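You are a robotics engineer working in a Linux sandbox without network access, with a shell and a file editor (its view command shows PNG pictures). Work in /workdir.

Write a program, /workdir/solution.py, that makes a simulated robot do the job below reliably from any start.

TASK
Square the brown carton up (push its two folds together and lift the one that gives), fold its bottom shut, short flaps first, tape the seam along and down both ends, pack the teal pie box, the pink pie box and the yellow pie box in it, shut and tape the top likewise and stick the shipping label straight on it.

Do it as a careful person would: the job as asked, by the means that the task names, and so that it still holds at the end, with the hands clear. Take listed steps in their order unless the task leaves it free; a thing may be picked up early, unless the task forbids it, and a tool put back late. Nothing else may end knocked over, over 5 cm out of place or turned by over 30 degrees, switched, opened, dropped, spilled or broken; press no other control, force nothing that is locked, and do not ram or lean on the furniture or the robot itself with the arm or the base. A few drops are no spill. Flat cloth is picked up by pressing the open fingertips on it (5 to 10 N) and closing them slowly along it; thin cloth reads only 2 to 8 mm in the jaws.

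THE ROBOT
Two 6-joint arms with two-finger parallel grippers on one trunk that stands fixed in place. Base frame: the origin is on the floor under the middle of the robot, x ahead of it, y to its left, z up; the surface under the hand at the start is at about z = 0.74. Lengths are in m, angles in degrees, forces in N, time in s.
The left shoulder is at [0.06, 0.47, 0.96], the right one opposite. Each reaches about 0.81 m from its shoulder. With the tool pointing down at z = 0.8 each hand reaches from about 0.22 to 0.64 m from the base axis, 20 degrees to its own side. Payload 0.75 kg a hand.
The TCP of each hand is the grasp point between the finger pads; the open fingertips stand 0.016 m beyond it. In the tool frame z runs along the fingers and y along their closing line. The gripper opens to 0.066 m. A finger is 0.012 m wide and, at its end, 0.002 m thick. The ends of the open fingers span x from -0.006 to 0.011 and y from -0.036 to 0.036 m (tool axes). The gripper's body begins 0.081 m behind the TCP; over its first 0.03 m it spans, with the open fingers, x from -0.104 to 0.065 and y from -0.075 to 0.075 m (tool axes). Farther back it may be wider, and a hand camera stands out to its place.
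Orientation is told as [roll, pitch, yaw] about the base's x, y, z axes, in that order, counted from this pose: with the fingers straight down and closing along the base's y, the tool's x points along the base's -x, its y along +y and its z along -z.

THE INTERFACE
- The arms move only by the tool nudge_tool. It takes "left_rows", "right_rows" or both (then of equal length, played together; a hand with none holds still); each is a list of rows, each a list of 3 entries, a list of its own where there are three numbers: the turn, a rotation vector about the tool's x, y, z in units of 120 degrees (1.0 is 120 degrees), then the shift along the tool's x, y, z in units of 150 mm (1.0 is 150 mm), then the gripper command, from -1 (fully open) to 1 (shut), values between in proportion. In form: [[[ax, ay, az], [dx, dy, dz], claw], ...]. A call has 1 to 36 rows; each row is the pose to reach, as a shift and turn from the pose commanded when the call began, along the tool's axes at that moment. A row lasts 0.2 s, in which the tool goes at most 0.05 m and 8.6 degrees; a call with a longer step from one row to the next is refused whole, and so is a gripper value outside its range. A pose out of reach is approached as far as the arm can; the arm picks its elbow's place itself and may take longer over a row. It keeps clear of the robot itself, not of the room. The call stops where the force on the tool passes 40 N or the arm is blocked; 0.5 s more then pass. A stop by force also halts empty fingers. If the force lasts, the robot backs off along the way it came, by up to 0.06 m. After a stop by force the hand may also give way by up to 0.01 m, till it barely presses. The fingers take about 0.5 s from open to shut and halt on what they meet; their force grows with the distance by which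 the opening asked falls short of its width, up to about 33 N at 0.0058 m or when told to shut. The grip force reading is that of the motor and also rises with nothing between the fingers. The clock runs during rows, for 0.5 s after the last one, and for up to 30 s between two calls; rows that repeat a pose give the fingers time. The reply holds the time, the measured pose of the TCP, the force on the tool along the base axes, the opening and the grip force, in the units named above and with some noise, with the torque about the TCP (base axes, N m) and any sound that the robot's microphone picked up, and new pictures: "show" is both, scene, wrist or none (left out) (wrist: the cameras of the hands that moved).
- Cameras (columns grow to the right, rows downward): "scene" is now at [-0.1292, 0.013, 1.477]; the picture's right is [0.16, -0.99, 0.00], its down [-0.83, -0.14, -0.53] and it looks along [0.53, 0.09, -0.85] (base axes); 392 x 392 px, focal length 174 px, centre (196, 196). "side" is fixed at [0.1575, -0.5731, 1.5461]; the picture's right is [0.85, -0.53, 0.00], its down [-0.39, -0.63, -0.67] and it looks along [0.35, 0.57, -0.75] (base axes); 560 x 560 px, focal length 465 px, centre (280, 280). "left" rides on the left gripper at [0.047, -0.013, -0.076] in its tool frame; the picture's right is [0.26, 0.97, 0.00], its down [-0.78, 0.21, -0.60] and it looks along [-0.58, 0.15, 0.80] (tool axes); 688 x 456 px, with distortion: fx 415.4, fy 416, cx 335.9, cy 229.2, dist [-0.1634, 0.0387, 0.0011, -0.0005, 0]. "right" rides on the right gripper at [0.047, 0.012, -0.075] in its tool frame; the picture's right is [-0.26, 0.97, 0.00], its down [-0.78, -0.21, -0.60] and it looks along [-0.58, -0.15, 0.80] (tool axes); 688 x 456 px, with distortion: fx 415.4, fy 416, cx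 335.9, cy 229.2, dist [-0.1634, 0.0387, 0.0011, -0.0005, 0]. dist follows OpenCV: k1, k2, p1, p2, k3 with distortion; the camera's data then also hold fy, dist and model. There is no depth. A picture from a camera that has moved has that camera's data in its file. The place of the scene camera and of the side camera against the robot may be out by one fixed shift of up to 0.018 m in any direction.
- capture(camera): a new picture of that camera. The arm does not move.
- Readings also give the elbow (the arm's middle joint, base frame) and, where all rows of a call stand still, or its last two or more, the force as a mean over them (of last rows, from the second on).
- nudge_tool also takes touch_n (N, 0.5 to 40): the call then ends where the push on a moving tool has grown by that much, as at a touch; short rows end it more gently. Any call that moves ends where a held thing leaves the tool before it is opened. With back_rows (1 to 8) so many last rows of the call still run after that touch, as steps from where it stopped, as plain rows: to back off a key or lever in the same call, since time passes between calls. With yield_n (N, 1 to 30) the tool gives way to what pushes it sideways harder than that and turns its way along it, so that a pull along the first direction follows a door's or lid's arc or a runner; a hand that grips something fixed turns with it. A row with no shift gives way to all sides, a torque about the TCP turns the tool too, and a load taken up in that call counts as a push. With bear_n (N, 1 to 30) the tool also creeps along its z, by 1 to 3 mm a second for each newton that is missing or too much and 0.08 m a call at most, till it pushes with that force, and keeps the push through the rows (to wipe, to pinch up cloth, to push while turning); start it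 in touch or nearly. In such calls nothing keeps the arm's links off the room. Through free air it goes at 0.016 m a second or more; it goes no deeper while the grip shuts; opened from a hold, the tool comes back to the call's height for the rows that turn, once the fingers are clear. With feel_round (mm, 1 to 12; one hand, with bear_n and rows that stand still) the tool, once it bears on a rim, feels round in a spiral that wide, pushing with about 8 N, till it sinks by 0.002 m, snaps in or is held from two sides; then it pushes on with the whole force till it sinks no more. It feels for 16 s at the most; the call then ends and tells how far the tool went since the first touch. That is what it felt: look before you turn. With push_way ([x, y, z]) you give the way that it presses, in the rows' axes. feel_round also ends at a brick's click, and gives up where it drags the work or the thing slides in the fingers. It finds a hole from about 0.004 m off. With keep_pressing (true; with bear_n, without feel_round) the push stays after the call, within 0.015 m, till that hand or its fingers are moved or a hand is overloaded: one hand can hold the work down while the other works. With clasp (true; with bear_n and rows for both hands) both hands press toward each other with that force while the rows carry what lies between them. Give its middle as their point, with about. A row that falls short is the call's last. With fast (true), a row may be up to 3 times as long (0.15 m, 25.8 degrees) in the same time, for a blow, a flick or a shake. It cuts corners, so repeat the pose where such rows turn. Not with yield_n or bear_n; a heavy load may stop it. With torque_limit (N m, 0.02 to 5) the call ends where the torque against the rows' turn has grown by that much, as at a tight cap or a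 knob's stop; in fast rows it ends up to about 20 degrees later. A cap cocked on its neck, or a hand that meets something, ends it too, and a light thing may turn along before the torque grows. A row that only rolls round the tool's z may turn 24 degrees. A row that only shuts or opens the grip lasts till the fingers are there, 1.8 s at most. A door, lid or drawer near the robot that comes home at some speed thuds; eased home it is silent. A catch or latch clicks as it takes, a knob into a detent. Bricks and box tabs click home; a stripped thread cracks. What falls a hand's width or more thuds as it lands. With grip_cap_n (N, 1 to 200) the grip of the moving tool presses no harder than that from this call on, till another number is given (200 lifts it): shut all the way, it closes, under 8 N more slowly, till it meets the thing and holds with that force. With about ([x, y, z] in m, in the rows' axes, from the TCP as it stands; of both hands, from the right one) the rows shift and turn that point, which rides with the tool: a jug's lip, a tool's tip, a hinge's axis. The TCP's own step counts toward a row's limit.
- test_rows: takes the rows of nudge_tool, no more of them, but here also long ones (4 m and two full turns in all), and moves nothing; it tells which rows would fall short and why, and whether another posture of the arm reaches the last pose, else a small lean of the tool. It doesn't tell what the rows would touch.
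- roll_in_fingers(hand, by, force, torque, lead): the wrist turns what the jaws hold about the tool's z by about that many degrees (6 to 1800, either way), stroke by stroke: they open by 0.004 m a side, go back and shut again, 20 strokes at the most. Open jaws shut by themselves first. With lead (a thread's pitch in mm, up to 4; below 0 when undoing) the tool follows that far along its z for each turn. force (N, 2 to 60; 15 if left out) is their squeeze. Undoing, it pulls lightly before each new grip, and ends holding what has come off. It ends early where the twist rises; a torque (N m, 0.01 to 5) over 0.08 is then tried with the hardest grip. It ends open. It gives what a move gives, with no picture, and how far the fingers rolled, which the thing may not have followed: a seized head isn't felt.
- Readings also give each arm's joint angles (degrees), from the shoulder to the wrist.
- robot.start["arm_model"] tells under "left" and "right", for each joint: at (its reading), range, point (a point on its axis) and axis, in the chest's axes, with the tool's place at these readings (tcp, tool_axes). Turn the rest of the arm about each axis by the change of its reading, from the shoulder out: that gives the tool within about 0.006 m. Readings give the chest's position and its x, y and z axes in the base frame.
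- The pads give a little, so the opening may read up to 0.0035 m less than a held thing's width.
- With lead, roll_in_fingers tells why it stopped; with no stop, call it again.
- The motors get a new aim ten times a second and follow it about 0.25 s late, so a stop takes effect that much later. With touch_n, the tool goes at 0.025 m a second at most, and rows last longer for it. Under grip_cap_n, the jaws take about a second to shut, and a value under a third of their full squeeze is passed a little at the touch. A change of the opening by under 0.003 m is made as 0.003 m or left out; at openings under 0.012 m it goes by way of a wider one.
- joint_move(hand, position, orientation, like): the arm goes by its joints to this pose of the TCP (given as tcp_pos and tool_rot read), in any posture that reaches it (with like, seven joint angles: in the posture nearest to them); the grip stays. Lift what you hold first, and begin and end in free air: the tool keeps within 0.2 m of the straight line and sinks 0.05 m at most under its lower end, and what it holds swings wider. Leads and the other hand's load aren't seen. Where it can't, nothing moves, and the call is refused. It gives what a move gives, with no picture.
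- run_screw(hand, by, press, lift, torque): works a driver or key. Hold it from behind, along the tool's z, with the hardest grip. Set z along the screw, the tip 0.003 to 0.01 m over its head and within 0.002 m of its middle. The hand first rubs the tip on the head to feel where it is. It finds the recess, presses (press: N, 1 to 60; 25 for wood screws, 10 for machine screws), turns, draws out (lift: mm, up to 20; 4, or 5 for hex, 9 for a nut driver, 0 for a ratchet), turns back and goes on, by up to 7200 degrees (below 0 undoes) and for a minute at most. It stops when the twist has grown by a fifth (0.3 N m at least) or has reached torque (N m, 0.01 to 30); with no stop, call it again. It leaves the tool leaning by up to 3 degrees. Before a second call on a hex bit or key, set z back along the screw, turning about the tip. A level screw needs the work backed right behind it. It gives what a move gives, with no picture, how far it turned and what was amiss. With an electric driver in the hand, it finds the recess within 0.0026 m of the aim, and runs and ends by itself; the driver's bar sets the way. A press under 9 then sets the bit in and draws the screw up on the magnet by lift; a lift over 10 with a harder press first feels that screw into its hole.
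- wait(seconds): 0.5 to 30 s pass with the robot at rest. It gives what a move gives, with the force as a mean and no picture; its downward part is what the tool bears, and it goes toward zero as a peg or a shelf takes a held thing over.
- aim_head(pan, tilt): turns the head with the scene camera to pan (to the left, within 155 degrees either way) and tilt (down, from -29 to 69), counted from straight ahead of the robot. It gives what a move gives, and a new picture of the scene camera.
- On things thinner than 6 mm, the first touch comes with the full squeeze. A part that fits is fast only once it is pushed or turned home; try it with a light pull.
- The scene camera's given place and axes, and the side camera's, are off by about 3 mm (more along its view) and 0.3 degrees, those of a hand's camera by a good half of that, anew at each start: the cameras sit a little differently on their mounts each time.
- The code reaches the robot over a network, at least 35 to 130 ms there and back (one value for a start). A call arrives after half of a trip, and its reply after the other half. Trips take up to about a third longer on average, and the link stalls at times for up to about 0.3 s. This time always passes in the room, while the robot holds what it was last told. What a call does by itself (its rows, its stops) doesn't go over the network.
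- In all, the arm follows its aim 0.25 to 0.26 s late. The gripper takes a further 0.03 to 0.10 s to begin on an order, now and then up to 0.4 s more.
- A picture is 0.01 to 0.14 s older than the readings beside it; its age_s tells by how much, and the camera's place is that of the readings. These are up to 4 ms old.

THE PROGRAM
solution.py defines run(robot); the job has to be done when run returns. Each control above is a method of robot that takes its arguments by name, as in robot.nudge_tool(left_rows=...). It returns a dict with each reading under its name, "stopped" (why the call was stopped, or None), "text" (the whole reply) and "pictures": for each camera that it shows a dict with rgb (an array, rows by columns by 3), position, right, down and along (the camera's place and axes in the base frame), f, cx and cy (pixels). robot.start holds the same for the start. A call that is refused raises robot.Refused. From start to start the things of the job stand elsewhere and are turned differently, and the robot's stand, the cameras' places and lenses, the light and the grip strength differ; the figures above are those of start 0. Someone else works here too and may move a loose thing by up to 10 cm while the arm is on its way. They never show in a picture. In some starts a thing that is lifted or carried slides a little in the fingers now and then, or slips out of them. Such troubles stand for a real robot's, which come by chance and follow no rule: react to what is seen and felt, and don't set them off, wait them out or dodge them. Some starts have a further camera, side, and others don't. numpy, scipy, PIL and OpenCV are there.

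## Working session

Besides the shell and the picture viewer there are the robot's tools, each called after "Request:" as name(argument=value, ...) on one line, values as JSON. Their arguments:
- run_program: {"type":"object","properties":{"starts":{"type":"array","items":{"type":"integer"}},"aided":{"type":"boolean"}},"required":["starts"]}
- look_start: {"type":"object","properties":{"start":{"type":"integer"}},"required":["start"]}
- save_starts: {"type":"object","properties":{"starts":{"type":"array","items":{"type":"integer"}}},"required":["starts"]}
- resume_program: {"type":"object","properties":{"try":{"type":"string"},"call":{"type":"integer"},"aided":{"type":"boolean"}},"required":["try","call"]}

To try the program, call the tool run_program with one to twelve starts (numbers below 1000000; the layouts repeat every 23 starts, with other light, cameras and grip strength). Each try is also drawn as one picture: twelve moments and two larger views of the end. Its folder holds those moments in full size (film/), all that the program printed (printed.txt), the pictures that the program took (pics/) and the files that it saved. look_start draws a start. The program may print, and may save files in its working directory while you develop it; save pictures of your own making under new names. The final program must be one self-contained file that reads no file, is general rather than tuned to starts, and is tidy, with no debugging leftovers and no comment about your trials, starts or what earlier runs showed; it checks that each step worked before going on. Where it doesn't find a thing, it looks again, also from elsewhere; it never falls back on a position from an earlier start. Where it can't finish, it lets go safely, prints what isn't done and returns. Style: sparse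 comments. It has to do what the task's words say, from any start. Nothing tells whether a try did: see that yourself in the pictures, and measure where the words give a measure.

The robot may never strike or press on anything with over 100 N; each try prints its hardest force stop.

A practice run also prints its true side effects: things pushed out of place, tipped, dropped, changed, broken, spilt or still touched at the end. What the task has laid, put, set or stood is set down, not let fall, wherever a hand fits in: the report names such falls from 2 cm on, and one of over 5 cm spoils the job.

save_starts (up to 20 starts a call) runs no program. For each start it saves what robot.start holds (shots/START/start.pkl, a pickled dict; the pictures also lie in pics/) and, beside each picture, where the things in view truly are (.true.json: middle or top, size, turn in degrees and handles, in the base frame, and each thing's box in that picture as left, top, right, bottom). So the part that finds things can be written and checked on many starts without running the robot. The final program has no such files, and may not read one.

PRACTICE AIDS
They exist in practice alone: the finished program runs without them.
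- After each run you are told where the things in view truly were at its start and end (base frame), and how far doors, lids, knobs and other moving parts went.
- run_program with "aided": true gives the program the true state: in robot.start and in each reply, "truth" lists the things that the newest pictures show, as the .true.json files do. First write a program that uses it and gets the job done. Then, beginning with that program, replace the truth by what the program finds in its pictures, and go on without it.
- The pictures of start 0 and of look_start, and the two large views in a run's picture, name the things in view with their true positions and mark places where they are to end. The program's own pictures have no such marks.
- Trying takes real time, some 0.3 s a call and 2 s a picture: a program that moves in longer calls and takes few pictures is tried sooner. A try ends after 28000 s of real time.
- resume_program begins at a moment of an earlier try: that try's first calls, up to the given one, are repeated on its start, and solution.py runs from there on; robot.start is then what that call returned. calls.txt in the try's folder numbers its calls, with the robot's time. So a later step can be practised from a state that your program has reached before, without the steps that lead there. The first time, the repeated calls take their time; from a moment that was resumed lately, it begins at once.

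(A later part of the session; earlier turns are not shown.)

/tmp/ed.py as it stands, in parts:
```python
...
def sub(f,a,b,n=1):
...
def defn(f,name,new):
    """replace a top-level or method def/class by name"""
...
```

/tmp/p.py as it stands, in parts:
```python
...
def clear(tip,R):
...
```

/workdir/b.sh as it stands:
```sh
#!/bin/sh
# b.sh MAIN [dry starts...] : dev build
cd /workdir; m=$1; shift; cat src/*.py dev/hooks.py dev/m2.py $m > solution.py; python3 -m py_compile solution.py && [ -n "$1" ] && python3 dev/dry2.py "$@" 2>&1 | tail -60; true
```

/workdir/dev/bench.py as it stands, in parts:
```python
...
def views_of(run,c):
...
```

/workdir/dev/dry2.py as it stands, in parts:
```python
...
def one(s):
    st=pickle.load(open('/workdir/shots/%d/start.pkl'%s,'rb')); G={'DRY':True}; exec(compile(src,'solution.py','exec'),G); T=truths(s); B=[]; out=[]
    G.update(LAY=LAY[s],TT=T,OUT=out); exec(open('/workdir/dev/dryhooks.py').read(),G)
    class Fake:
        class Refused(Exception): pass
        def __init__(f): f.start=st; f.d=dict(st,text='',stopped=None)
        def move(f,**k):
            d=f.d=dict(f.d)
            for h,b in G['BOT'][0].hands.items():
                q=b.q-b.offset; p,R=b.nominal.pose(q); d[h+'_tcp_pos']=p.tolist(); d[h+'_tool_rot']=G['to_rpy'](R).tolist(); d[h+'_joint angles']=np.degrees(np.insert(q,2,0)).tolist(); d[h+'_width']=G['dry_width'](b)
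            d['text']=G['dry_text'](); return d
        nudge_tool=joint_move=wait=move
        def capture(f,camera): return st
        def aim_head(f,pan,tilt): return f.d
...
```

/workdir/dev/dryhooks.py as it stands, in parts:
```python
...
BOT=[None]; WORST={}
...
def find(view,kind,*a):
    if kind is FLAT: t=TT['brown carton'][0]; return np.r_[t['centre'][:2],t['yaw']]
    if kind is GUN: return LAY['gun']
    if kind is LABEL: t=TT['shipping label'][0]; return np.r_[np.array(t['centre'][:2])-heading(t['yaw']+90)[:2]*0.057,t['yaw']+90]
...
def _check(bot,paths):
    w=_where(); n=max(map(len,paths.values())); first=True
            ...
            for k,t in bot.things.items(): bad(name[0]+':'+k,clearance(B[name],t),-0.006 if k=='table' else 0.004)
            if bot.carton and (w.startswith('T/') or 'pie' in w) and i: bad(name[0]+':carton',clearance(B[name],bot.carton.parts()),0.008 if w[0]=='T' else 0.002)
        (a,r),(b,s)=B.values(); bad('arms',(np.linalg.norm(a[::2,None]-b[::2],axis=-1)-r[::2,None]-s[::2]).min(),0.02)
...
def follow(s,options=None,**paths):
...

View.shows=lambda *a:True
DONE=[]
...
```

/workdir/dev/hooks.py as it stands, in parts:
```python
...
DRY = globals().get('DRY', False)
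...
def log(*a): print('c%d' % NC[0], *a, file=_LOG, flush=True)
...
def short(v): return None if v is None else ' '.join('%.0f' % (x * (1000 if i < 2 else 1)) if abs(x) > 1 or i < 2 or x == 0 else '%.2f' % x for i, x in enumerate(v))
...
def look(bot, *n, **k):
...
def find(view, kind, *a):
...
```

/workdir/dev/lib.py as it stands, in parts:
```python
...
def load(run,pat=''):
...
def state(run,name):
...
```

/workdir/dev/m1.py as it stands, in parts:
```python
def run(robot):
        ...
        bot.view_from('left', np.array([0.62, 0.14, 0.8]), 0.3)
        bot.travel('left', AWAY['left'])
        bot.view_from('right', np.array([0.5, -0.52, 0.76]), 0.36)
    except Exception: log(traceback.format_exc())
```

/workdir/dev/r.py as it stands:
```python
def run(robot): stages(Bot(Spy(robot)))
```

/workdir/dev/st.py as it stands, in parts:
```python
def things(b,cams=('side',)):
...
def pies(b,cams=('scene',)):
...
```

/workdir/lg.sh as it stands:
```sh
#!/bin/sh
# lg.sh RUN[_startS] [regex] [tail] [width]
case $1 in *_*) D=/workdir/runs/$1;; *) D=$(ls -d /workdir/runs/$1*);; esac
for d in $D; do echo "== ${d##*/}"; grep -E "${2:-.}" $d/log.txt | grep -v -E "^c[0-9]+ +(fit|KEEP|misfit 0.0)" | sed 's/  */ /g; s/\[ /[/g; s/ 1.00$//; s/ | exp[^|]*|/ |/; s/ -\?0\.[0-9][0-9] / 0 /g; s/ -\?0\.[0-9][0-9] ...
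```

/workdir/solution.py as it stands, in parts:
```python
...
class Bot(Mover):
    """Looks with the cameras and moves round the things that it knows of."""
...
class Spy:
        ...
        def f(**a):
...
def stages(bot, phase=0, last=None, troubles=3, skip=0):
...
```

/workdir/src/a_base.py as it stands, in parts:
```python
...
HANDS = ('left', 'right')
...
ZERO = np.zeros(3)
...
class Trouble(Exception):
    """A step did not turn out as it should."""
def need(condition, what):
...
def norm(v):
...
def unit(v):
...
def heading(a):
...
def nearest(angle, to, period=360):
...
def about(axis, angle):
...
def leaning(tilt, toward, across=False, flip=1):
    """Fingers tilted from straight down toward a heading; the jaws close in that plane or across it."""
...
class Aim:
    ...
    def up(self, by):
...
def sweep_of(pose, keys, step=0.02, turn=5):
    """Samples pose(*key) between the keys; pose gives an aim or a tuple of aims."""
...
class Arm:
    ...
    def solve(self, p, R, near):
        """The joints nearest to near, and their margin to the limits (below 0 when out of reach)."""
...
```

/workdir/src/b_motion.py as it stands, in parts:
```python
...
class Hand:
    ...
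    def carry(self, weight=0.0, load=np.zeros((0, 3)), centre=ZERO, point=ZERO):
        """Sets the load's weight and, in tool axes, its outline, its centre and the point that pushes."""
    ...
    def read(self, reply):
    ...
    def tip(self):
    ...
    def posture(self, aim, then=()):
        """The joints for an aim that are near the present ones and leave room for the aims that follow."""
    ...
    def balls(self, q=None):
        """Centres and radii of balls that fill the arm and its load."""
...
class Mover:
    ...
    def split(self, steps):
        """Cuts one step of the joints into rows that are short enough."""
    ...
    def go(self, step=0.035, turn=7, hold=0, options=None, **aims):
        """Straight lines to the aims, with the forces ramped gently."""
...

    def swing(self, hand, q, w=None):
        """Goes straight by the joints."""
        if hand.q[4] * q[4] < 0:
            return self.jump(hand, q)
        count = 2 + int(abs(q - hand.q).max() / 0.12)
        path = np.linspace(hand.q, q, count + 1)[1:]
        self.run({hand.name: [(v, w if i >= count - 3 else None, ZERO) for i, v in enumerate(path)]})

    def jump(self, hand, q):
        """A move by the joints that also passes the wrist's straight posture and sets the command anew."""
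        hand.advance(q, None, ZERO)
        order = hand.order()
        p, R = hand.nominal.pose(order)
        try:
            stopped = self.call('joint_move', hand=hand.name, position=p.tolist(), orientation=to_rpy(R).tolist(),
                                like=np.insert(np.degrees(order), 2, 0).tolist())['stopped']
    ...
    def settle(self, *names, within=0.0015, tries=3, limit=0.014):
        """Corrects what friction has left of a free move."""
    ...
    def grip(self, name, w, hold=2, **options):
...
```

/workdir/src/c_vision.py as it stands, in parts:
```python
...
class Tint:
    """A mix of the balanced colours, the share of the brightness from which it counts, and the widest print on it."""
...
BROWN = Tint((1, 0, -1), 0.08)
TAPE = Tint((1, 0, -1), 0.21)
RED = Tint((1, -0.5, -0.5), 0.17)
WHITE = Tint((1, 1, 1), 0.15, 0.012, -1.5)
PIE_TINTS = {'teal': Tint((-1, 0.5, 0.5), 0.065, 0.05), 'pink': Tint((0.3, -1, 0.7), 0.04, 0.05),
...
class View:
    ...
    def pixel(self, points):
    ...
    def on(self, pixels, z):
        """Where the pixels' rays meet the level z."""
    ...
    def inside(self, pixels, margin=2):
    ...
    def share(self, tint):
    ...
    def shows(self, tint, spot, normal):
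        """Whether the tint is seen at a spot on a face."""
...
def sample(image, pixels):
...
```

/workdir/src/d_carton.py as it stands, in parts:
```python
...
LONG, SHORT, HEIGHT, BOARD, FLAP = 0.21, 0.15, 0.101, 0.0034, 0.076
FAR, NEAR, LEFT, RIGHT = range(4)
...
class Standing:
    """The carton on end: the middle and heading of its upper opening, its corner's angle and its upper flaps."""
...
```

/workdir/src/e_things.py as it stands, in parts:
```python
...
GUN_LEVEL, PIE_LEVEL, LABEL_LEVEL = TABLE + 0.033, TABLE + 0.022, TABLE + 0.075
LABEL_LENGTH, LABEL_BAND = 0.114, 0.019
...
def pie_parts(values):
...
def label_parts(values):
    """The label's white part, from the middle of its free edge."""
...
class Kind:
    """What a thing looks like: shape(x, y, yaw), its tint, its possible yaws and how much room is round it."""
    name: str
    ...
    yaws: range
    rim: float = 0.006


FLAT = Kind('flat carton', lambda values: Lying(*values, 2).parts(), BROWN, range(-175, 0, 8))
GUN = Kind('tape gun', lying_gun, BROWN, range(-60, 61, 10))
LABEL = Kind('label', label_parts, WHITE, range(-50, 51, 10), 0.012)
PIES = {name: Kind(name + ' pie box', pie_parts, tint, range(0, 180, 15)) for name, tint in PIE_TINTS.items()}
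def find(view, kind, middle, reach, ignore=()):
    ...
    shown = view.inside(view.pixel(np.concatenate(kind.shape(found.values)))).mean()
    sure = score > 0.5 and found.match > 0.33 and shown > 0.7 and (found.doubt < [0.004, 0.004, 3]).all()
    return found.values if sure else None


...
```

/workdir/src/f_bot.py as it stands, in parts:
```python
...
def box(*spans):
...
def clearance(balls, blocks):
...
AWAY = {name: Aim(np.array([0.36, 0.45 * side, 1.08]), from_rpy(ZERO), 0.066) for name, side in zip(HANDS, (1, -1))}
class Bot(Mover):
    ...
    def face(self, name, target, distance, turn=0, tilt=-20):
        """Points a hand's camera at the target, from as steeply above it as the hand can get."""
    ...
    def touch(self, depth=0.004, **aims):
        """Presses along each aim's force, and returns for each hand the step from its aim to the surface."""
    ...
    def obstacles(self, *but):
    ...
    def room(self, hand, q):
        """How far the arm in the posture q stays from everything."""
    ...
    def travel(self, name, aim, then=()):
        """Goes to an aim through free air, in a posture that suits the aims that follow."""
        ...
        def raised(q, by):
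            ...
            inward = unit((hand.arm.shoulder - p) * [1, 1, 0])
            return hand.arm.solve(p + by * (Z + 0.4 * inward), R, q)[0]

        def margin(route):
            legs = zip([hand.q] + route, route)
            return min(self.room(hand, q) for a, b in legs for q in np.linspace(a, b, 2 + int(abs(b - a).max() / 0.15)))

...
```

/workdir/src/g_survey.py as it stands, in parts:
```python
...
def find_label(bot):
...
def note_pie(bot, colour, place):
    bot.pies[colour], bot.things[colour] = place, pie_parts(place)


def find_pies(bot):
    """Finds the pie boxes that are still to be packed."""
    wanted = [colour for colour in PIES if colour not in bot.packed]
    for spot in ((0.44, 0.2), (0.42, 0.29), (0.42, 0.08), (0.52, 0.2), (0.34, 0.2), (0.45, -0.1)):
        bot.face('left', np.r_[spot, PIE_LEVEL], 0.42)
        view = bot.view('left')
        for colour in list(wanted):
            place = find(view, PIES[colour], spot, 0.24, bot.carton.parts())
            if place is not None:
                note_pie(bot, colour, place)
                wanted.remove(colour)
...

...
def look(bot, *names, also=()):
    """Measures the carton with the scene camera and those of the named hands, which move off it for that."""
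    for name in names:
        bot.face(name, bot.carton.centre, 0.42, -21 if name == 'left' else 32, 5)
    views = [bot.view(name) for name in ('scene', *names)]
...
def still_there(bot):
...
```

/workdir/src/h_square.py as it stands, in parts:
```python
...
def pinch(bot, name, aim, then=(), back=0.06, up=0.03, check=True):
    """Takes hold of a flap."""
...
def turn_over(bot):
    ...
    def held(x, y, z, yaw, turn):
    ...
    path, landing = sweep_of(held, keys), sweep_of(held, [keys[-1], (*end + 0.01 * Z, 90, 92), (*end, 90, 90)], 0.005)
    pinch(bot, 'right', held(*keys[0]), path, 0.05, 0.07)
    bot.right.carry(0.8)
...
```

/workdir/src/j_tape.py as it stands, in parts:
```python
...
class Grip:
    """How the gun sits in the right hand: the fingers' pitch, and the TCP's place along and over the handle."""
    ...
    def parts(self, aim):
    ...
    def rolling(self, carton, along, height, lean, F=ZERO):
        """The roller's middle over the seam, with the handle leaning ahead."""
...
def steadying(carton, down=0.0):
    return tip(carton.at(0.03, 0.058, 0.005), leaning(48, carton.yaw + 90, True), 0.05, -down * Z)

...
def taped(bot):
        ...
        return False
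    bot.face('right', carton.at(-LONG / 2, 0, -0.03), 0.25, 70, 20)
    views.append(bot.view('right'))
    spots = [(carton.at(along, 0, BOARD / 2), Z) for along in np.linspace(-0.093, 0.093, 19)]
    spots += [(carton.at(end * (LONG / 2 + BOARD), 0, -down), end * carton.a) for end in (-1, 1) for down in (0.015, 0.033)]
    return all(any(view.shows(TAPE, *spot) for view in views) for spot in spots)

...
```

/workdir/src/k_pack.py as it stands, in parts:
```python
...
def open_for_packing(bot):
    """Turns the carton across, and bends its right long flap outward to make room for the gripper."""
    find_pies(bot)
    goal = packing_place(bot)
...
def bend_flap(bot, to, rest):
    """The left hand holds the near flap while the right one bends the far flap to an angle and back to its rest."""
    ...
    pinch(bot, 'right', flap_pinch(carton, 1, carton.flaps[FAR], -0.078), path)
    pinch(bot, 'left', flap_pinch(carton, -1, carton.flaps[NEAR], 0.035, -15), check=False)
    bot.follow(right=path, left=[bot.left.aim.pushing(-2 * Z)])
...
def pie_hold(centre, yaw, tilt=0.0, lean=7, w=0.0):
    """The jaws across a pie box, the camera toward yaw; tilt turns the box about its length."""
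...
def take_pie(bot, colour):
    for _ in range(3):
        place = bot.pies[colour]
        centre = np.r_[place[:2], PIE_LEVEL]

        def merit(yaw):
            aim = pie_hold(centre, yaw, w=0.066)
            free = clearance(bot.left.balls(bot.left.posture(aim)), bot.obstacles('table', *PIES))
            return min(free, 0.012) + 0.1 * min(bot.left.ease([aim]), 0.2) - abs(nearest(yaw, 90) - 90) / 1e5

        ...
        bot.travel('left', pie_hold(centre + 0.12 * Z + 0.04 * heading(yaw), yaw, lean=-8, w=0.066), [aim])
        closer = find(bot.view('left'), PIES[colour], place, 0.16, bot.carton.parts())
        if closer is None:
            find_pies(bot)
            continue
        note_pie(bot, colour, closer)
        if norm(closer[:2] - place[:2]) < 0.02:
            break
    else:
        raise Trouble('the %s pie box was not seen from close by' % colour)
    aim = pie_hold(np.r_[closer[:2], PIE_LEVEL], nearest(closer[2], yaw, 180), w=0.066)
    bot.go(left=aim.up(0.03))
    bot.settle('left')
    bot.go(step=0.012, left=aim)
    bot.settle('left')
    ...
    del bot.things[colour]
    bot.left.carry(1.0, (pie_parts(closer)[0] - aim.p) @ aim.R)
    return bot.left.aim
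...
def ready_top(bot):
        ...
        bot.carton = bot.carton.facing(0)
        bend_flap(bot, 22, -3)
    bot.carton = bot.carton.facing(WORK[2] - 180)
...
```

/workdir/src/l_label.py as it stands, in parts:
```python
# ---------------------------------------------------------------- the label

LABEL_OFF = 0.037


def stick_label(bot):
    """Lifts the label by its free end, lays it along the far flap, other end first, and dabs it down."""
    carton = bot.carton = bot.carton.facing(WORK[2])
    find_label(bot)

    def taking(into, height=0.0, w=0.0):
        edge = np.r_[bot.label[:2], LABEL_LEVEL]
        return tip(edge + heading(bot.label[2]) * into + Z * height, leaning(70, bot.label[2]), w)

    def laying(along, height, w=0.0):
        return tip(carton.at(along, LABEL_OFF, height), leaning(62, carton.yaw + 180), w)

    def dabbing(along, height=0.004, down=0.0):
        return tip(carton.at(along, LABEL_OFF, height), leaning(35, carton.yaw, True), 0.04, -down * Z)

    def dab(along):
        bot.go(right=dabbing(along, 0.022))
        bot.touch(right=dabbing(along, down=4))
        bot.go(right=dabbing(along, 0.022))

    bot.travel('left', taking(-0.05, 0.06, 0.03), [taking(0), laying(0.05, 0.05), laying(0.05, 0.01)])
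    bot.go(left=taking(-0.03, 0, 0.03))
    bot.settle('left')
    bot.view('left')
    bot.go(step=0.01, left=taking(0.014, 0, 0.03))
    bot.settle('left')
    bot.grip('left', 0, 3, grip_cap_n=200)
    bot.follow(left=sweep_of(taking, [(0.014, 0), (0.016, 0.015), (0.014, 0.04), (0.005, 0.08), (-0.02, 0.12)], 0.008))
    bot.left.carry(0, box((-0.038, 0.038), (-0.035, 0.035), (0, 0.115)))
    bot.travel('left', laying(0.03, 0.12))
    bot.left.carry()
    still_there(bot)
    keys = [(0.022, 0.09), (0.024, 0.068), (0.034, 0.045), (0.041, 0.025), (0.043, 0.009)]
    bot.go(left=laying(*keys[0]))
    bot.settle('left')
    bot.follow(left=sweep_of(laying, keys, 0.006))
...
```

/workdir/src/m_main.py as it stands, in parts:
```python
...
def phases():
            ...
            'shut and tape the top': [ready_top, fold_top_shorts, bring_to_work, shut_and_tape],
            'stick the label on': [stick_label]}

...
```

View /tmp/m.png

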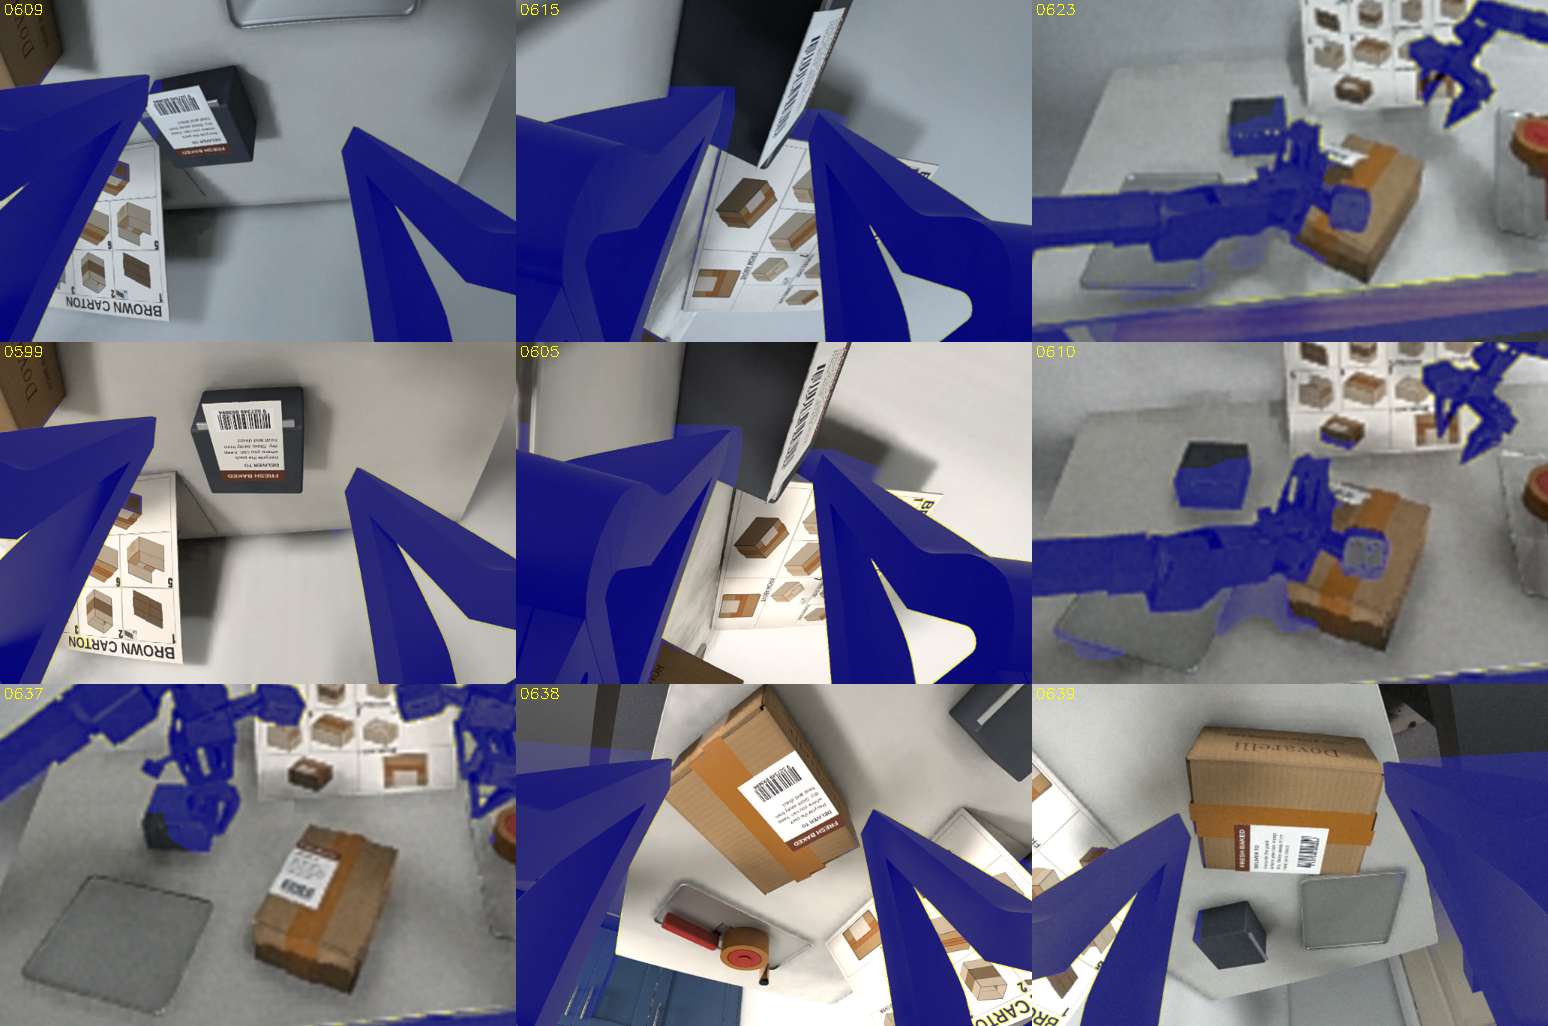

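```bash
cd /workdir && cat > /tmp/a.py <<'E'
exec(open('/workdir/dev/lib.py').read())
v=load('075_start17','0615')[0]; im=v.rgb[290:450,240:420,::-1]; im=cv2.resize(np.rot90(im,2).copy(),None,fx=3.5,fy=3.5,interpolation=cv2.INTER_CUBIC); cv2.imwrite('/tmp/m.png',im)
E
python3 /tmp/a.py; ./lg.sh 075_start17 'look|find' 6; ./mv.sh 075_start19 112 136 | grep " l " | cut -c1-60
```

```text
== 075_start17
c605 look shut_tape2 s0.87 | got 395 -108 149 93 88 90 89 89 | true 393 -109 150 93 90 90 90 90
c609 find label 560 70 0 m0.94 | err -3 2 -0.14
c630 look stick_label s0.85 | got 418 -117 142 92 88 90 89 89 | true 415 -118 142 92 90 90 90 90
c632 find label 703 63 0 m0.42 | err 298 -71 -60
c644 look stick_label s0.88 | got 418 -117 142 93 88 90 89 89 | true None
c646 find label 701 65 0 m0.42 | err None
112 L1359 l 326,-84,761 F-1,2,2 w0
113 L1358 l 325,-82,757 F-3,11,4 w0
114 L1359 l 331,-83,757 F-3,10,4 w0
115 L1358 l 332,-81,755 F3,-13,-8 w0
116 L1358 l 331,-84,758 F1,-2,-6 w0
117 L1359 l 336,-85,760 F-3,12,4 w0
118 L1360 l 338,-82,754 F-1,-3,15 w0
124 L1017 l 338,-83,754 F-1,7,4 w0 r 402,-255,879 F1,0,2 w60
125 L1018 l 331,-81,763 F3,-13,-6 w0 r 402,-304,876 F8,2,-5 
126 L1019 l 330,-81,833 F2,-14,-4 w0 r 401,-306,948 F-0,1,-4
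127 L1064 l 320,-59,891 F3,-12,-4 w0
129 L467 l 386,61,1076 F6,-8,1 w66
134 L1064 l 473,61,860 F1,-1,3 w60
136 L1394 l 474,60,770 F1,-1,3 w60
```

View /tmp/m.png

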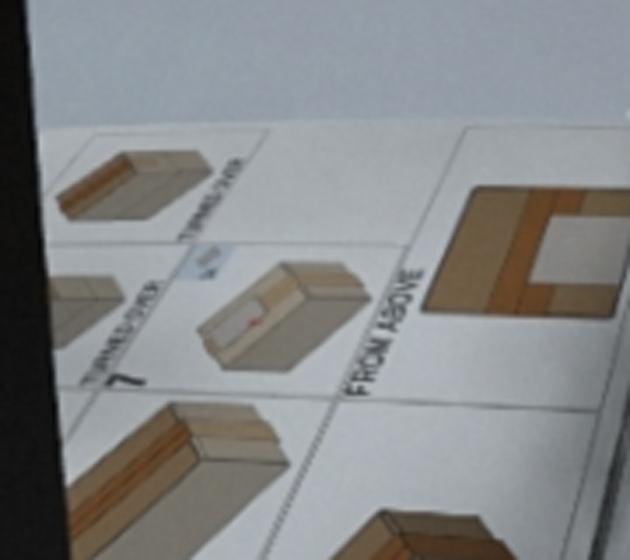

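```bash
cd /workdir && cat > /tmp/e.py <<'E'
exec(open('/workdir/dev/ed.py').read())
defn('b_motion.py','swing','''
    def swing(self, hand, q, w=None):
        """Goes straight by the joints; rows cannot pass the wrist's straight posture, so short jumps do that."""
        path = np.linspace(hand.q, q, 3 + int(abs(q - hand.q).max() / 0.12))
        first = last = 0
        if hand.q[4] * q[4] < 0:
            straight = np.flatnonzero(abs(path[:, 4]) < 0.25)
            first, last = straight[0], straight[-1]
        if first:
            self.run({hand.name: [(v, None, ZERO) for v in path[1:first + 1]]})
        for i in range(last, first, -6)[::-1]:
            self.jump(hand, path[i])
        if last < len(path) - 1:
            self.run({hand.name: [(path[i], w if i >= len(path) - 3 else None, ZERO) for i in range(last + 1, len(path))]})
''')
sub('f_bot.py','''            return hand.arm.solve(p + by * (Z + 0.4 * inward), R, q)[0]
''','''            options = [hand.arm.solve(p + by * (Z + share * inward), R, q)[0] for share in (0.4, 0.6, 0.8, 1)]
            return max(options, key=lambda q: min(q[2], 0.7))
''')
sub('c_vision.py',"TAPE = Tint((1, 0, -1), 0.21)","TAPE = Tint((1, -1, 0), 0.018)")
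defn('c_vision.py','shows','''
    def stripe(self, tint, spot, normal, across):
        """Whether a spot on a face shows more of the tint than the face does on both sides of it."""
        along = np.cross(normal, across) * np.linspace(-0.003, 0.003, 5)[:, None]
        pixels = self.pixel(spot + along + across * np.array([-0.044, -0.04, -0.01, 0, 0.01, 0.04, 0.044])[:, None, None])
        if unit(self.p - spot) @ normal < 0.15 or not self.inside(pixels).all() or sample(self.hidden, pixels).any():
            return False
        shares = sample(self.share(tint), pixels)
        return shares[2:5].mean() - shares[[0, 1, 5, 6]].mean() > tint.share
''')
sub('j_tape.py','view.shows(TAPE, *spot)','view.stripe(TAPE, *spot, carton.far)')
sub('j_tape.py',"    spots += [(carton.at(end * (LONG / 2 + BOARD), 0, -down), end * carton.a) for end in (-1, 1) for down in (0.015, 0.033)]","    spots += [(carton.at(end * (LONG / 2 + BOARD), 0, -down), end * carton.a)\n              for end in (-1, 1) for down in (0.014, 0.032, 0.05)]")
sub('j_tape.py','0.25, 70, 20)','0.25, 70, 32)')
sub('dev/dryhooks.py','View.shows','View.stripe')
sub('j_tape.py','-0.054','-0.056',2)
sub('j_tape.py','leaning(48, carton.yaw + 90, True)','leaning(48, carton.yaw + 102, True)')
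sub('e_things.py','''and how much room is round it."""''','''how much room is round it and how well it has to match."""''')
sub('e_things.py','its possible yaws how','its yaws, how')
sub('e_things.py','    rim: float = 0.006\n','    rim: float = 0.006\n    match: float = 0.33\n')
sub('e_things.py','range(-50, 51, 10), 0.012)','range(-50, 51, 10), 0.012, 0.6)')
sub('e_things.py','found.match > 0.33','found.match > kind.match')
sub('c_vision.py','WHITE = Tint','PAPER = Tint((-0.85, 0.15, 1.15), 0.08, 0.012)\nWHITE = Tint')
open('/workdir/src/l_label.py','w').write('''
# ---------------------------------------------------------------- the label

LABEL_OFF = 0.035


def label_hold(spot, yaw, skew, droop, w=0.0):
    """The jaws over and under the label's free end; skew turns the hand aside from the label's length."""
    return tip(spot, about(Z, yaw) @ about(Y, droop) @ leaning(70, skew, flip=-1), w)


def take_label(bot):
    """Lifts the label off its feeder by its free end; returns the skew of the hold."""
    find_label(bot)
    hand, yaw = bot.left, bot.label[2]

    def taking(skew, into, height=0.0, w=0.0):
        return label_hold(np.r_[bot.label[:2], LABEL_LEVEL + height] + heading(yaw) * into, yaw, skew, 0, w)

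    def merit(skew):
        postures = [hand.posture(taking(skew, into)) for into in (-0.04, 0.014)]
        free = min(clearance(hand.balls(q), bot.carton.parts()) for q in postures)
        return min(hand.arm.room(postures[1]).min(), 0.12) + 10 * min(free, 0.015)

    skew = max((0, -8, 8, -16, -24), key=merit)
    at = partial(taking, skew)
    bot.travel('left', at(-0.04, 0.06, 0.03), [at(0), label_hold(bot.carton.top, bot.carton.yaw + 180, skew, 8)])
    bot.go(left=at(-0.03, 0, 0.03))
    bot.go(step=0.01, left=at(0.014, 0, 0.03))
    bot.settle('left')
    bot.grip('left', 0, 3, grip_cap_n=200)
    bot.follow(left=sweep_of(at, [(0.014, 0), (0.016, 0.015), (0.014, 0.04), (0.005, 0.08), (-0.05, 0.15)], 0.008))
    return skew


def dab(bot, along, far):
    """Presses two fingertips on the label; wiping would drag the carton."""
    def fingers(height, down=0.0):
        return tip(bot.carton.at(along, far, height), leaning(35, bot.carton.yaw, True), 0.04, -down * Z)

    if norm(bot.right.aim.p - fingers(0.022).p) > 0.03:
        bot.travel('right', fingers(0.05))
    bot.go(right=fingers(0.018))
    bot.touch(right=fingers(0.004, 4))
    bot.go(right=fingers(0.018))


def lay_label(bot, skew):
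    """Lays the label along the far flap, hanging end first, and lets go once that end is pressed on."""
    def laying(along, height, w=0.0):
        return label_hold(bot.carton.at(along, LABEL_OFF, height), bot.carton.yaw + 180, skew, 8, w)

    aside = bot.left.aim
    bot.left.carry(0, box((-0.038, 0.038), (-0.035, 0.035), (0, 0.115)))
    for _ in range(3):
        look(bot, 'right')
        bot.travel('left', laying(0.03, 0.12))
        with suppress(Trouble):
            still_there(bot)
            break
        bot.travel('left', aside)
    bot.left.carry()
    keys = [(0.022, 0.09), (0.024, 0.068), (0.034, 0.045), (0.041, 0.025), (0.043, 0.009)]
    bot.go(left=laying(*keys[0]))
    bot.settle('left')
    bot.follow(left=sweep_of(laying, keys, 0.006))
    for along in (-0.04, -0.015):
        dab(bot, along, LABEL_OFF)
    bot.go(hold=1, left=laying(0.043, 0.011, 0.006))
    bot.go(step=0.008, left=laying(0.085, 0.012, 0.006))
    bot.go(left=laying(0.15, 0.08, 0.03), right=bot.right.aim.up(0.04))


def label_on_top(bot):
    """The label's middle (along, far) and its turn on the carton, or None."""
    views = look(bot, *HANDS)
    carton = bot.carton
    ahead = int(carton.yaw) - 180
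    kind = Kind('label', lambda values: label_parts((*values, carton.top[2] + BOARD / 2)), PAPER, range(ahead - 30, ahead + 31, 10))
    place = find(views[1], kind, carton.top, 0.11)
    if place is None:
        return None
    middle = np.r_[place[:2], 0] + heading(place[2]) * LABEL_LENGTH / 2 - carton.top
    return middle @ carton.a, middle @ carton.far, nearest(place[2] - carton.yaw, 0, 180)


def stick_label(bot):
    place = label_on_top(bot)
    if place is None:
        lay_label(bot, take_label(bot))
        place = label_on_top(bot)
    need(place is not None, 'the label is not on the carton')
    for along in np.linspace(-0.047, 0.047, 6):
        dab(bot, place[0] + along, min(place[1], 0.045))
    bot.go(right=bot.right.aim.up(0.04))
    place = label_on_top(bot)
    need(place is not None and abs(place[2]) < 8, 'the label is not straight')
'''[1:]+'\n\n')
sub('m_main.py',"[stick_label]","[bring_to_work, stick_label]")
# pies: narrow gaps
sub('k_pack.py','''        closer = find(bot.view('left'), PIES[colour], place, 0.16, bot.carton.parts())
        if closer is None:
            find_pies(bot)
            continue
        note_pie(bot, colour, closer)
        if norm(closer[:2] - place[:2]) < 0.02:
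            break
''','''        if colour not in note_pies(bot, place, 0.16):
            find_pies(bot)
        elif norm(bot.pies[colour][:2] - place[:2]) < 0.02:
            break
''')
sub('k_pack.py','''    aim = pie_hold(np.r_[closer[:2], PIE_LEVEL], nearest(closer[2], yaw, 180), w=0.066)
''','''    place = bot.pies[colour]
    centre, yaw = np.r_[place[:2], PIE_LEVEL], nearest(place[2], yaw, 180)
    across, others = heading(yaw + 90), bot.obstacles('table', colour)
    gaps = np.array([clearance((centre + side * 0.024 * across, 0), others) for side in (1, -1)])
    play = np.clip(gaps / 2 - 0.001, 0.001, 0.009)
    aim = pie_hold(centre + across * (play[0] - play[1]) / 2, yaw, w=0.048 + play.sum())
''')
sub('k_pack.py','''    bot.go(left=aim.up(0.03))
    bot.settle('left')
''','''    bot.go(left=aim.up(0.022))
    bot.settle('left', within=0.001)
''')
sub('k_pack.py','pie_parts(closer)','pie_parts(place)')
defn('g_survey.py','note_pie','''
def note_pies(bot, spot, reach):
    """Notes the unpacked pie boxes that the left camera shows round a spot, and returns their colours."""
    view, seen = bot.view('left'), set()
    for colour in PIES:
        place = None if colour in bot.packed else find(view, PIES[colour], spot, reach, bot.carton.parts())
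        if place is not None:
            bot.pies[colour], bot.things[colour] = place, pie_parts(place)
            seen.add(colour)
    return seen
''')
defn('g_survey.py','find_pies','''
def find_pies(bot):
    wanted = set(PIES) - set(bot.packed)
    for spot in ((0.44, 0.2), (0.42, 0.29), (0.42, 0.08), (0.52, 0.2), (0.34, 0.2), (0.45, -0.1)):
        bot.face('left', np.r_[spot, PIE_LEVEL], 0.42)
        wanted -= note_pies(bot, spot, 0.24)
        if not wanted:
            return
    raise Trouble('the %s pie box was not found' % min(wanted))
''')
sub('dev/dryhooks.py',"    if kind is GUN: return","    if kind.tint is PAPER: C=BOT[0].carton; return np.r_[C.at(.057,.035)[:2],C.yaw-180] if LAID else None\n    if kind is GUN: return")
sub('dev/dryhooks.py',"or 'pie' in w)","or 'pie' in w or 'take_lab' in w)")
E
python3 /tmp/e.py; cat >> dev/dryhooks.py <<'E'
LAID=[]
_lay=lay_label
def lay_label(*a): _lay(*a); LAID.append(1)
E
cat >> dev/hooks.py <<'E'
_lot = label_on_top
def label_on_top(bot):
    r = _lot(bot); C = bot.carton; t = TRUTH.get('shipping label', [None])[0]
    r and log('on top', short(r), '| true', t and not DRY and short([(t['centre'] - C.top) @ C.a, (t['centre'] - C.top) @ C.far, nearest(t['yaw'] + 90 - C.yaw, 0, 180)])); return r
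E
cat > /tmp/a.py <<'E'
exec(open('/workdir/dev/bench.py').read().split("if __name__")[0])
for run in ('075_start12','075_start17','075_start19','075_start8'):
  for c,res in re.findall(r'c(\d+) taped (\w+)',open('/workdir/runs/%s/log.txt'%run).read())[:2]:
    c=int(c); V=[v for k in range(c-6,c+1) for v in load(run,'%04d_'%k)][-4:]; C=Standing(*V[-1].carton,inverted='tape2' not in V[-1].file)
    spots=[(C.at(a,0,BOARD/2),Z) for a in np.linspace(-.093,.093,19)]+[(C.at(e*(LONG/2+BOARD),0,-d),e*C.a) for e in (-1,1) for d in (.014,.032,.05)]
    print(run,c,''.join(str(sum(bool(v.stripe(TAPE,*s,C.far)) for v in V)) for s in spots))
class B: pass
for run,c in (('075_start8',639),('075_start8',595),('075_start17',605),('075_start12',614)):
    V=views_of(run,c); b=B(); b.carton=Standing(*V[0].carton,inverted=False); look=lambda *a:V; print(label_on_top(b))
b=state('075_start8','shut_tape'); C=b.carton
for pitch in (30,50):
  g=Grip(pitch); g.load(b.right); b.right.w=.022; b.left.w=.05
  for t in (90,102,110):
    a=tip(C.at(0.03, 0.058, 0.005), leaning(48, C.yaw + t, True), 0.05); q=b.left.posture(a); A,r=b.left.balls(q); m=9
    for k in [(s,.014,10) for s in np.linspace(0,.1,6)]+[(.11,.02,30),(.13,.02,58),(.12,-.05,60)]:
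        Bb,s=b.right.balls(b.right.posture(g.rolling(C,*k))); m=min(m,(np.linalg.norm(A[:,None]-Bb,axis=-1)-r[:,None]-s).min())
    print(pitch,t,'q3 %.0f clear %.3f'%(np.degrees(q[2]),m))
E
export OMP_NUM_THREADS=1; python3 /tmp/a.py; ./b.sh dev/r.py; ./dry.sh
```

```text
075_start12 305 4444443333333333333111222
075_start12 616 4444443333333333333111221
075_start17 307 4444444333333333333111222
075_start17 607 4444444333333333333111221
075_start19 377 4444444433330000000111000
075_start19 451 3344443333333333333111222
075_start8 301 4444444333333333333111222
075_start8 597 4444444333333333333111221
(np.float64(0.00015370304130454433), np.float64(0.039590738221483686), np.float64(0.5265935320426252))
None
None
None
30 90 q3 41 clear 0.030
30 102 q3 59 clear 0.025
30 110 q3 68 clear 0.021
50 90 q3 41 clear 0.030
50 102 q3 59 clear 0.025
50 110 q3 68 clear 0.021
T/look:1267 arms n23 2:7 8:7 10:7 12:7
lift_fold:1368 r:gun n1 17:2
lift_fold:1369 r:gun n1 17:2
push_fold:1407 l:feeder n1 15:3
push_fold:1407 l:pie n1 19:-1
turn_over:1487 arms n23 2:15 6:15 13:15 0:16
shut_long:1738 rshort n23 0:12 2:12 4:12 6:12
take_gun:1816 rsing n1 15:77
take_gun:1818 r:gun n23 0:-11 2:-11 4:-11 6:-11
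take_gun:1818 rsing n1 15:91
take_gun:1824 rsing n1 15:73
return_gu:1847 rsing n1 15:100
return_gu:1849 rsing n2 13:78 11:100
return_gu:1850 rsing n2 13:78 11:100
bend_flap:1988 arms n23 0:1 2:1 4:1 6:1
take_pie:2030 l:carton n1 19:1
take_pie:2032 l:feeder n2 15:-1 12:1
take_pie:2032 l:carton n1 19:1
take_pie:2034 l:pie n23 0:-16 2:-16 4:-16 6:-16
take_pie:2034 l:carton n1 19:1
pack_pie:2070 l:carton n1 19:1
take_labe:2155 l:feeder n1 4:4
take_labe:2157 l:feeder n23 0:-2 2:-2 4:-2 6:-2
T/lay_label:2183 lsing n1 4:79
```

```bash
cd /workdir && cat > /tmp/e.py <<'E'
exec(open('/workdir/dev/ed.py').read())
sub('g_survey.py','''    for name in names:
        bot.face(name, bot.carton.centre''','''    for name in sorted(names, key=lambda name: norm(bot.hands[name].tip - bot.carton.centre)):
        bot.face(name, bot.carton.centre''')
sub('h_square.py','''    pinch(bot, 'right', held(*keys[0]), path, 0.05, 0.07)''','''    bot.travel('left', AWAY['left'])
    pinch(bot, 'right', held(*keys[0]), path, 0.05, 0.07)''')
sub('k_pack.py','carton.flaps[NEAR], 0.035, -15)','carton.flaps[NEAR], 0.05, -15)')
E
python3 /tmp/e.py; export OMP_NUM_THREADS=1; ./b.sh dev/r.py 2 19 | cut -c1-600
```

```text
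The carton is packed, taped and labelled.
2 c650 T/look:1267 arms 7 | shut_long:1739 rshort 12 | take_gun:1819 r:gun -11 | take_pie:2035 l:teal -16 l:pink -16 l:yellow -16 | bend_flap:1989 arms 3 | take_gun:1819b r:gun -11 | take_labe:2158 l:feeder -2
The carton is packed, taped and labelled.
19 c648 T/look:1267 arms 8 | push_fold:1407 l:teal -1 | shut_long:1739 rshort 12 | take_gun:1819 r:gun -11 | take_pie:2031 l:carton 1 | take_pie:2033 l:carton 1 | take_pie:2035 l:teal -16 l:carton 1 l:pink -16 l:yellow -16 | pack_pie:2071 l:carton 1 | bend_flap:1989 arms 3 | take_gun:1819b r:gun -11 | take_labe:2158 l:feeder -2
```

```bash
cd /workdir && cat > /tmp/m.py <<'E'
_c2=_check
def _check(bot,paths):
    WORST.clear(); _c2(bot,paths)
    for w,v in WORST.items():
        if 'arms' in v:
            fs=[f.name+':%d'%f.lineno for f in traceback.extract_stack() if f.filename=='solution.py' and 1270<f.lineno<2200]
            best=(9,)
            for i in range(max(map(len,paths.values()))):
                (a,r),(b,s)=[h.balls(paths[n][min(i,len(paths[n])-1)][0] if n in paths else h.q) for n,h in bot.hands.items()]
                D=np.linalg.norm(a[:,None]-b,axis=-1)-r[:,None]-s; j,k=np.unravel_index(D.argmin(),D.shape)
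                if D.min()<best[0]: best=(round(D.min(),3),i,a[j],r[j],b[k],s[k])
            print(fs,list(paths),best,bot.left.aim.p,bot.right.aim.p)
def run(robot): stages(Bot(Spy(robot)))
E
export OMP_NUM_THREADS=1; ./b.sh /tmp/m.py 2 | sed 's/np.float64//g; s/array//g' | cut -c1-300
```

```text
Traceback (most recent call last):
  File "/workdir/dev/dry2.py", line 23, in <module>
    for s in sys.argv[1:] or range(23): one(int(s))
                                        ~~~^^^^^^^^
  File "/workdir/dev/dry2.py", line 7, in one
    st=pickle.load(open('/workdir/shots/%d/start.pkl'%s,'rb')); G={'DRY':True}; exec(compile(src,'solution.py','exec'),G); T=truths(s); B=[]; out=[]
                                                                                ~~~~^^^^^^^^^^^^^^^^^^^^^^^^^^^^^^^^^^^^^
  File "solution.py", line 2414, in <module>
    _c2=_check
        ^^^^^^
NameError: name '_check' is not defined
```

```bash
cd /workdir && cat dev/dry2.py | head -6; ./b.sh dev/r.py; cp dev/dryhooks.py /tmp/dh.py; grep -v "^def run" /tmp/m.py >> dev/dryhooks.py; OMP_NUM_THREADS=1 python3 dev/dry2.py 2 | sed 's/np.float64//g; s/array//g' | cut -c1-300; cp /tmp/dh.py dev/dryhooks.py
```

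```text
# dry run of solution.py with an ideal robot and perception that returns what is expected
import pickle,sys,os,numpy as np,traceback,time
sys.path.insert(0,'/workdir/dev'); from truths import truths
src=open('/workdir/solution.py').read(); D='/tmp/dry'+(sys.argv[1:] or ['0'])[0]; os.makedirs(D,exist_ok=True); os.chdir(D)
LAY=pickle.load(open('/workdir/dev/layouts.pkl','rb'))
def one(s):
['ready_top:2122', 'bend_flap:1989'] ['right', 'left'] ((0.003), 14, ([ 0.374 , -0.0393,  0.9731]), (0.0), ([ 0.377 , -0.0381,  0.9734]), (0.0)) [0.417  0.0367 0.8977] [ 0.289  -0.1582  0.8768]
[] ['right'] ((0.003), 3, ([ 0.3311, -0.0744,  1.213 ]), (0.0), ([ 0.3331, -0.0751,  1.2156]), (0.0)) [0.3378 0.037  1.0813] [ 0.3822 -0.0651  0.9146]
The carton is packed, taped and labelled.
2 c650 
```

```bash
cd /workdir && cat > /tmp/e.py <<'E'
exec(open('/workdir/dev/ed.py').read())
sub('f_bot.py','abs(b - a).max() / 0.15','abs(b - a).max() / 0.07')
sub('k_pack.py','bend_flap(bot, 22, -3)','bend_flap(bot, 17, -6)')
E
python3 /tmp/e.py; export OMP_NUM_THREADS=1; time ./b.sh dev/r.py 2 | cut -c1-600
```

```text
The carton is packed, taped and labelled.
2 c648 T/look:1267 arms 7 | shut_long:1739 rshort 12 | take_gun:1819 r:gun -11 | take_pie:2035 l:teal -16 l:pink -16 l:yellow -16 | take_gun:1819b r:gun -11 | take_labe:2158 l:feeder -2
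real	0m28.558s
user	0m27.822s
sys	0m0.720s
```

```bash
cd /workdir && cat > /tmp/e.py <<'E'
exec(open('/workdir/dev/ed.py').read())
sub('f_bot.py','abs(b - a).max() / 0.07','abs(b - a).max() / 0.1')
sub('l_label.py',"    for along in np.linspace(-0.047","    bot.travel('left', AWAY['left'])\n    for along in np.linspace(-0.047")
E
python3 /tmp/e.py; export OMP_NUM_THREADS=1; ./b.sh dev/r.py 2 | cut -c1-100
```

```text
The carton is packed, taped and labelled.
2 c647 shut_long:1739 rshort 12 | take_gun:1819 r:gun -11 | take_pie:2035 l:teal -16 l:pink -16 l:ye
```

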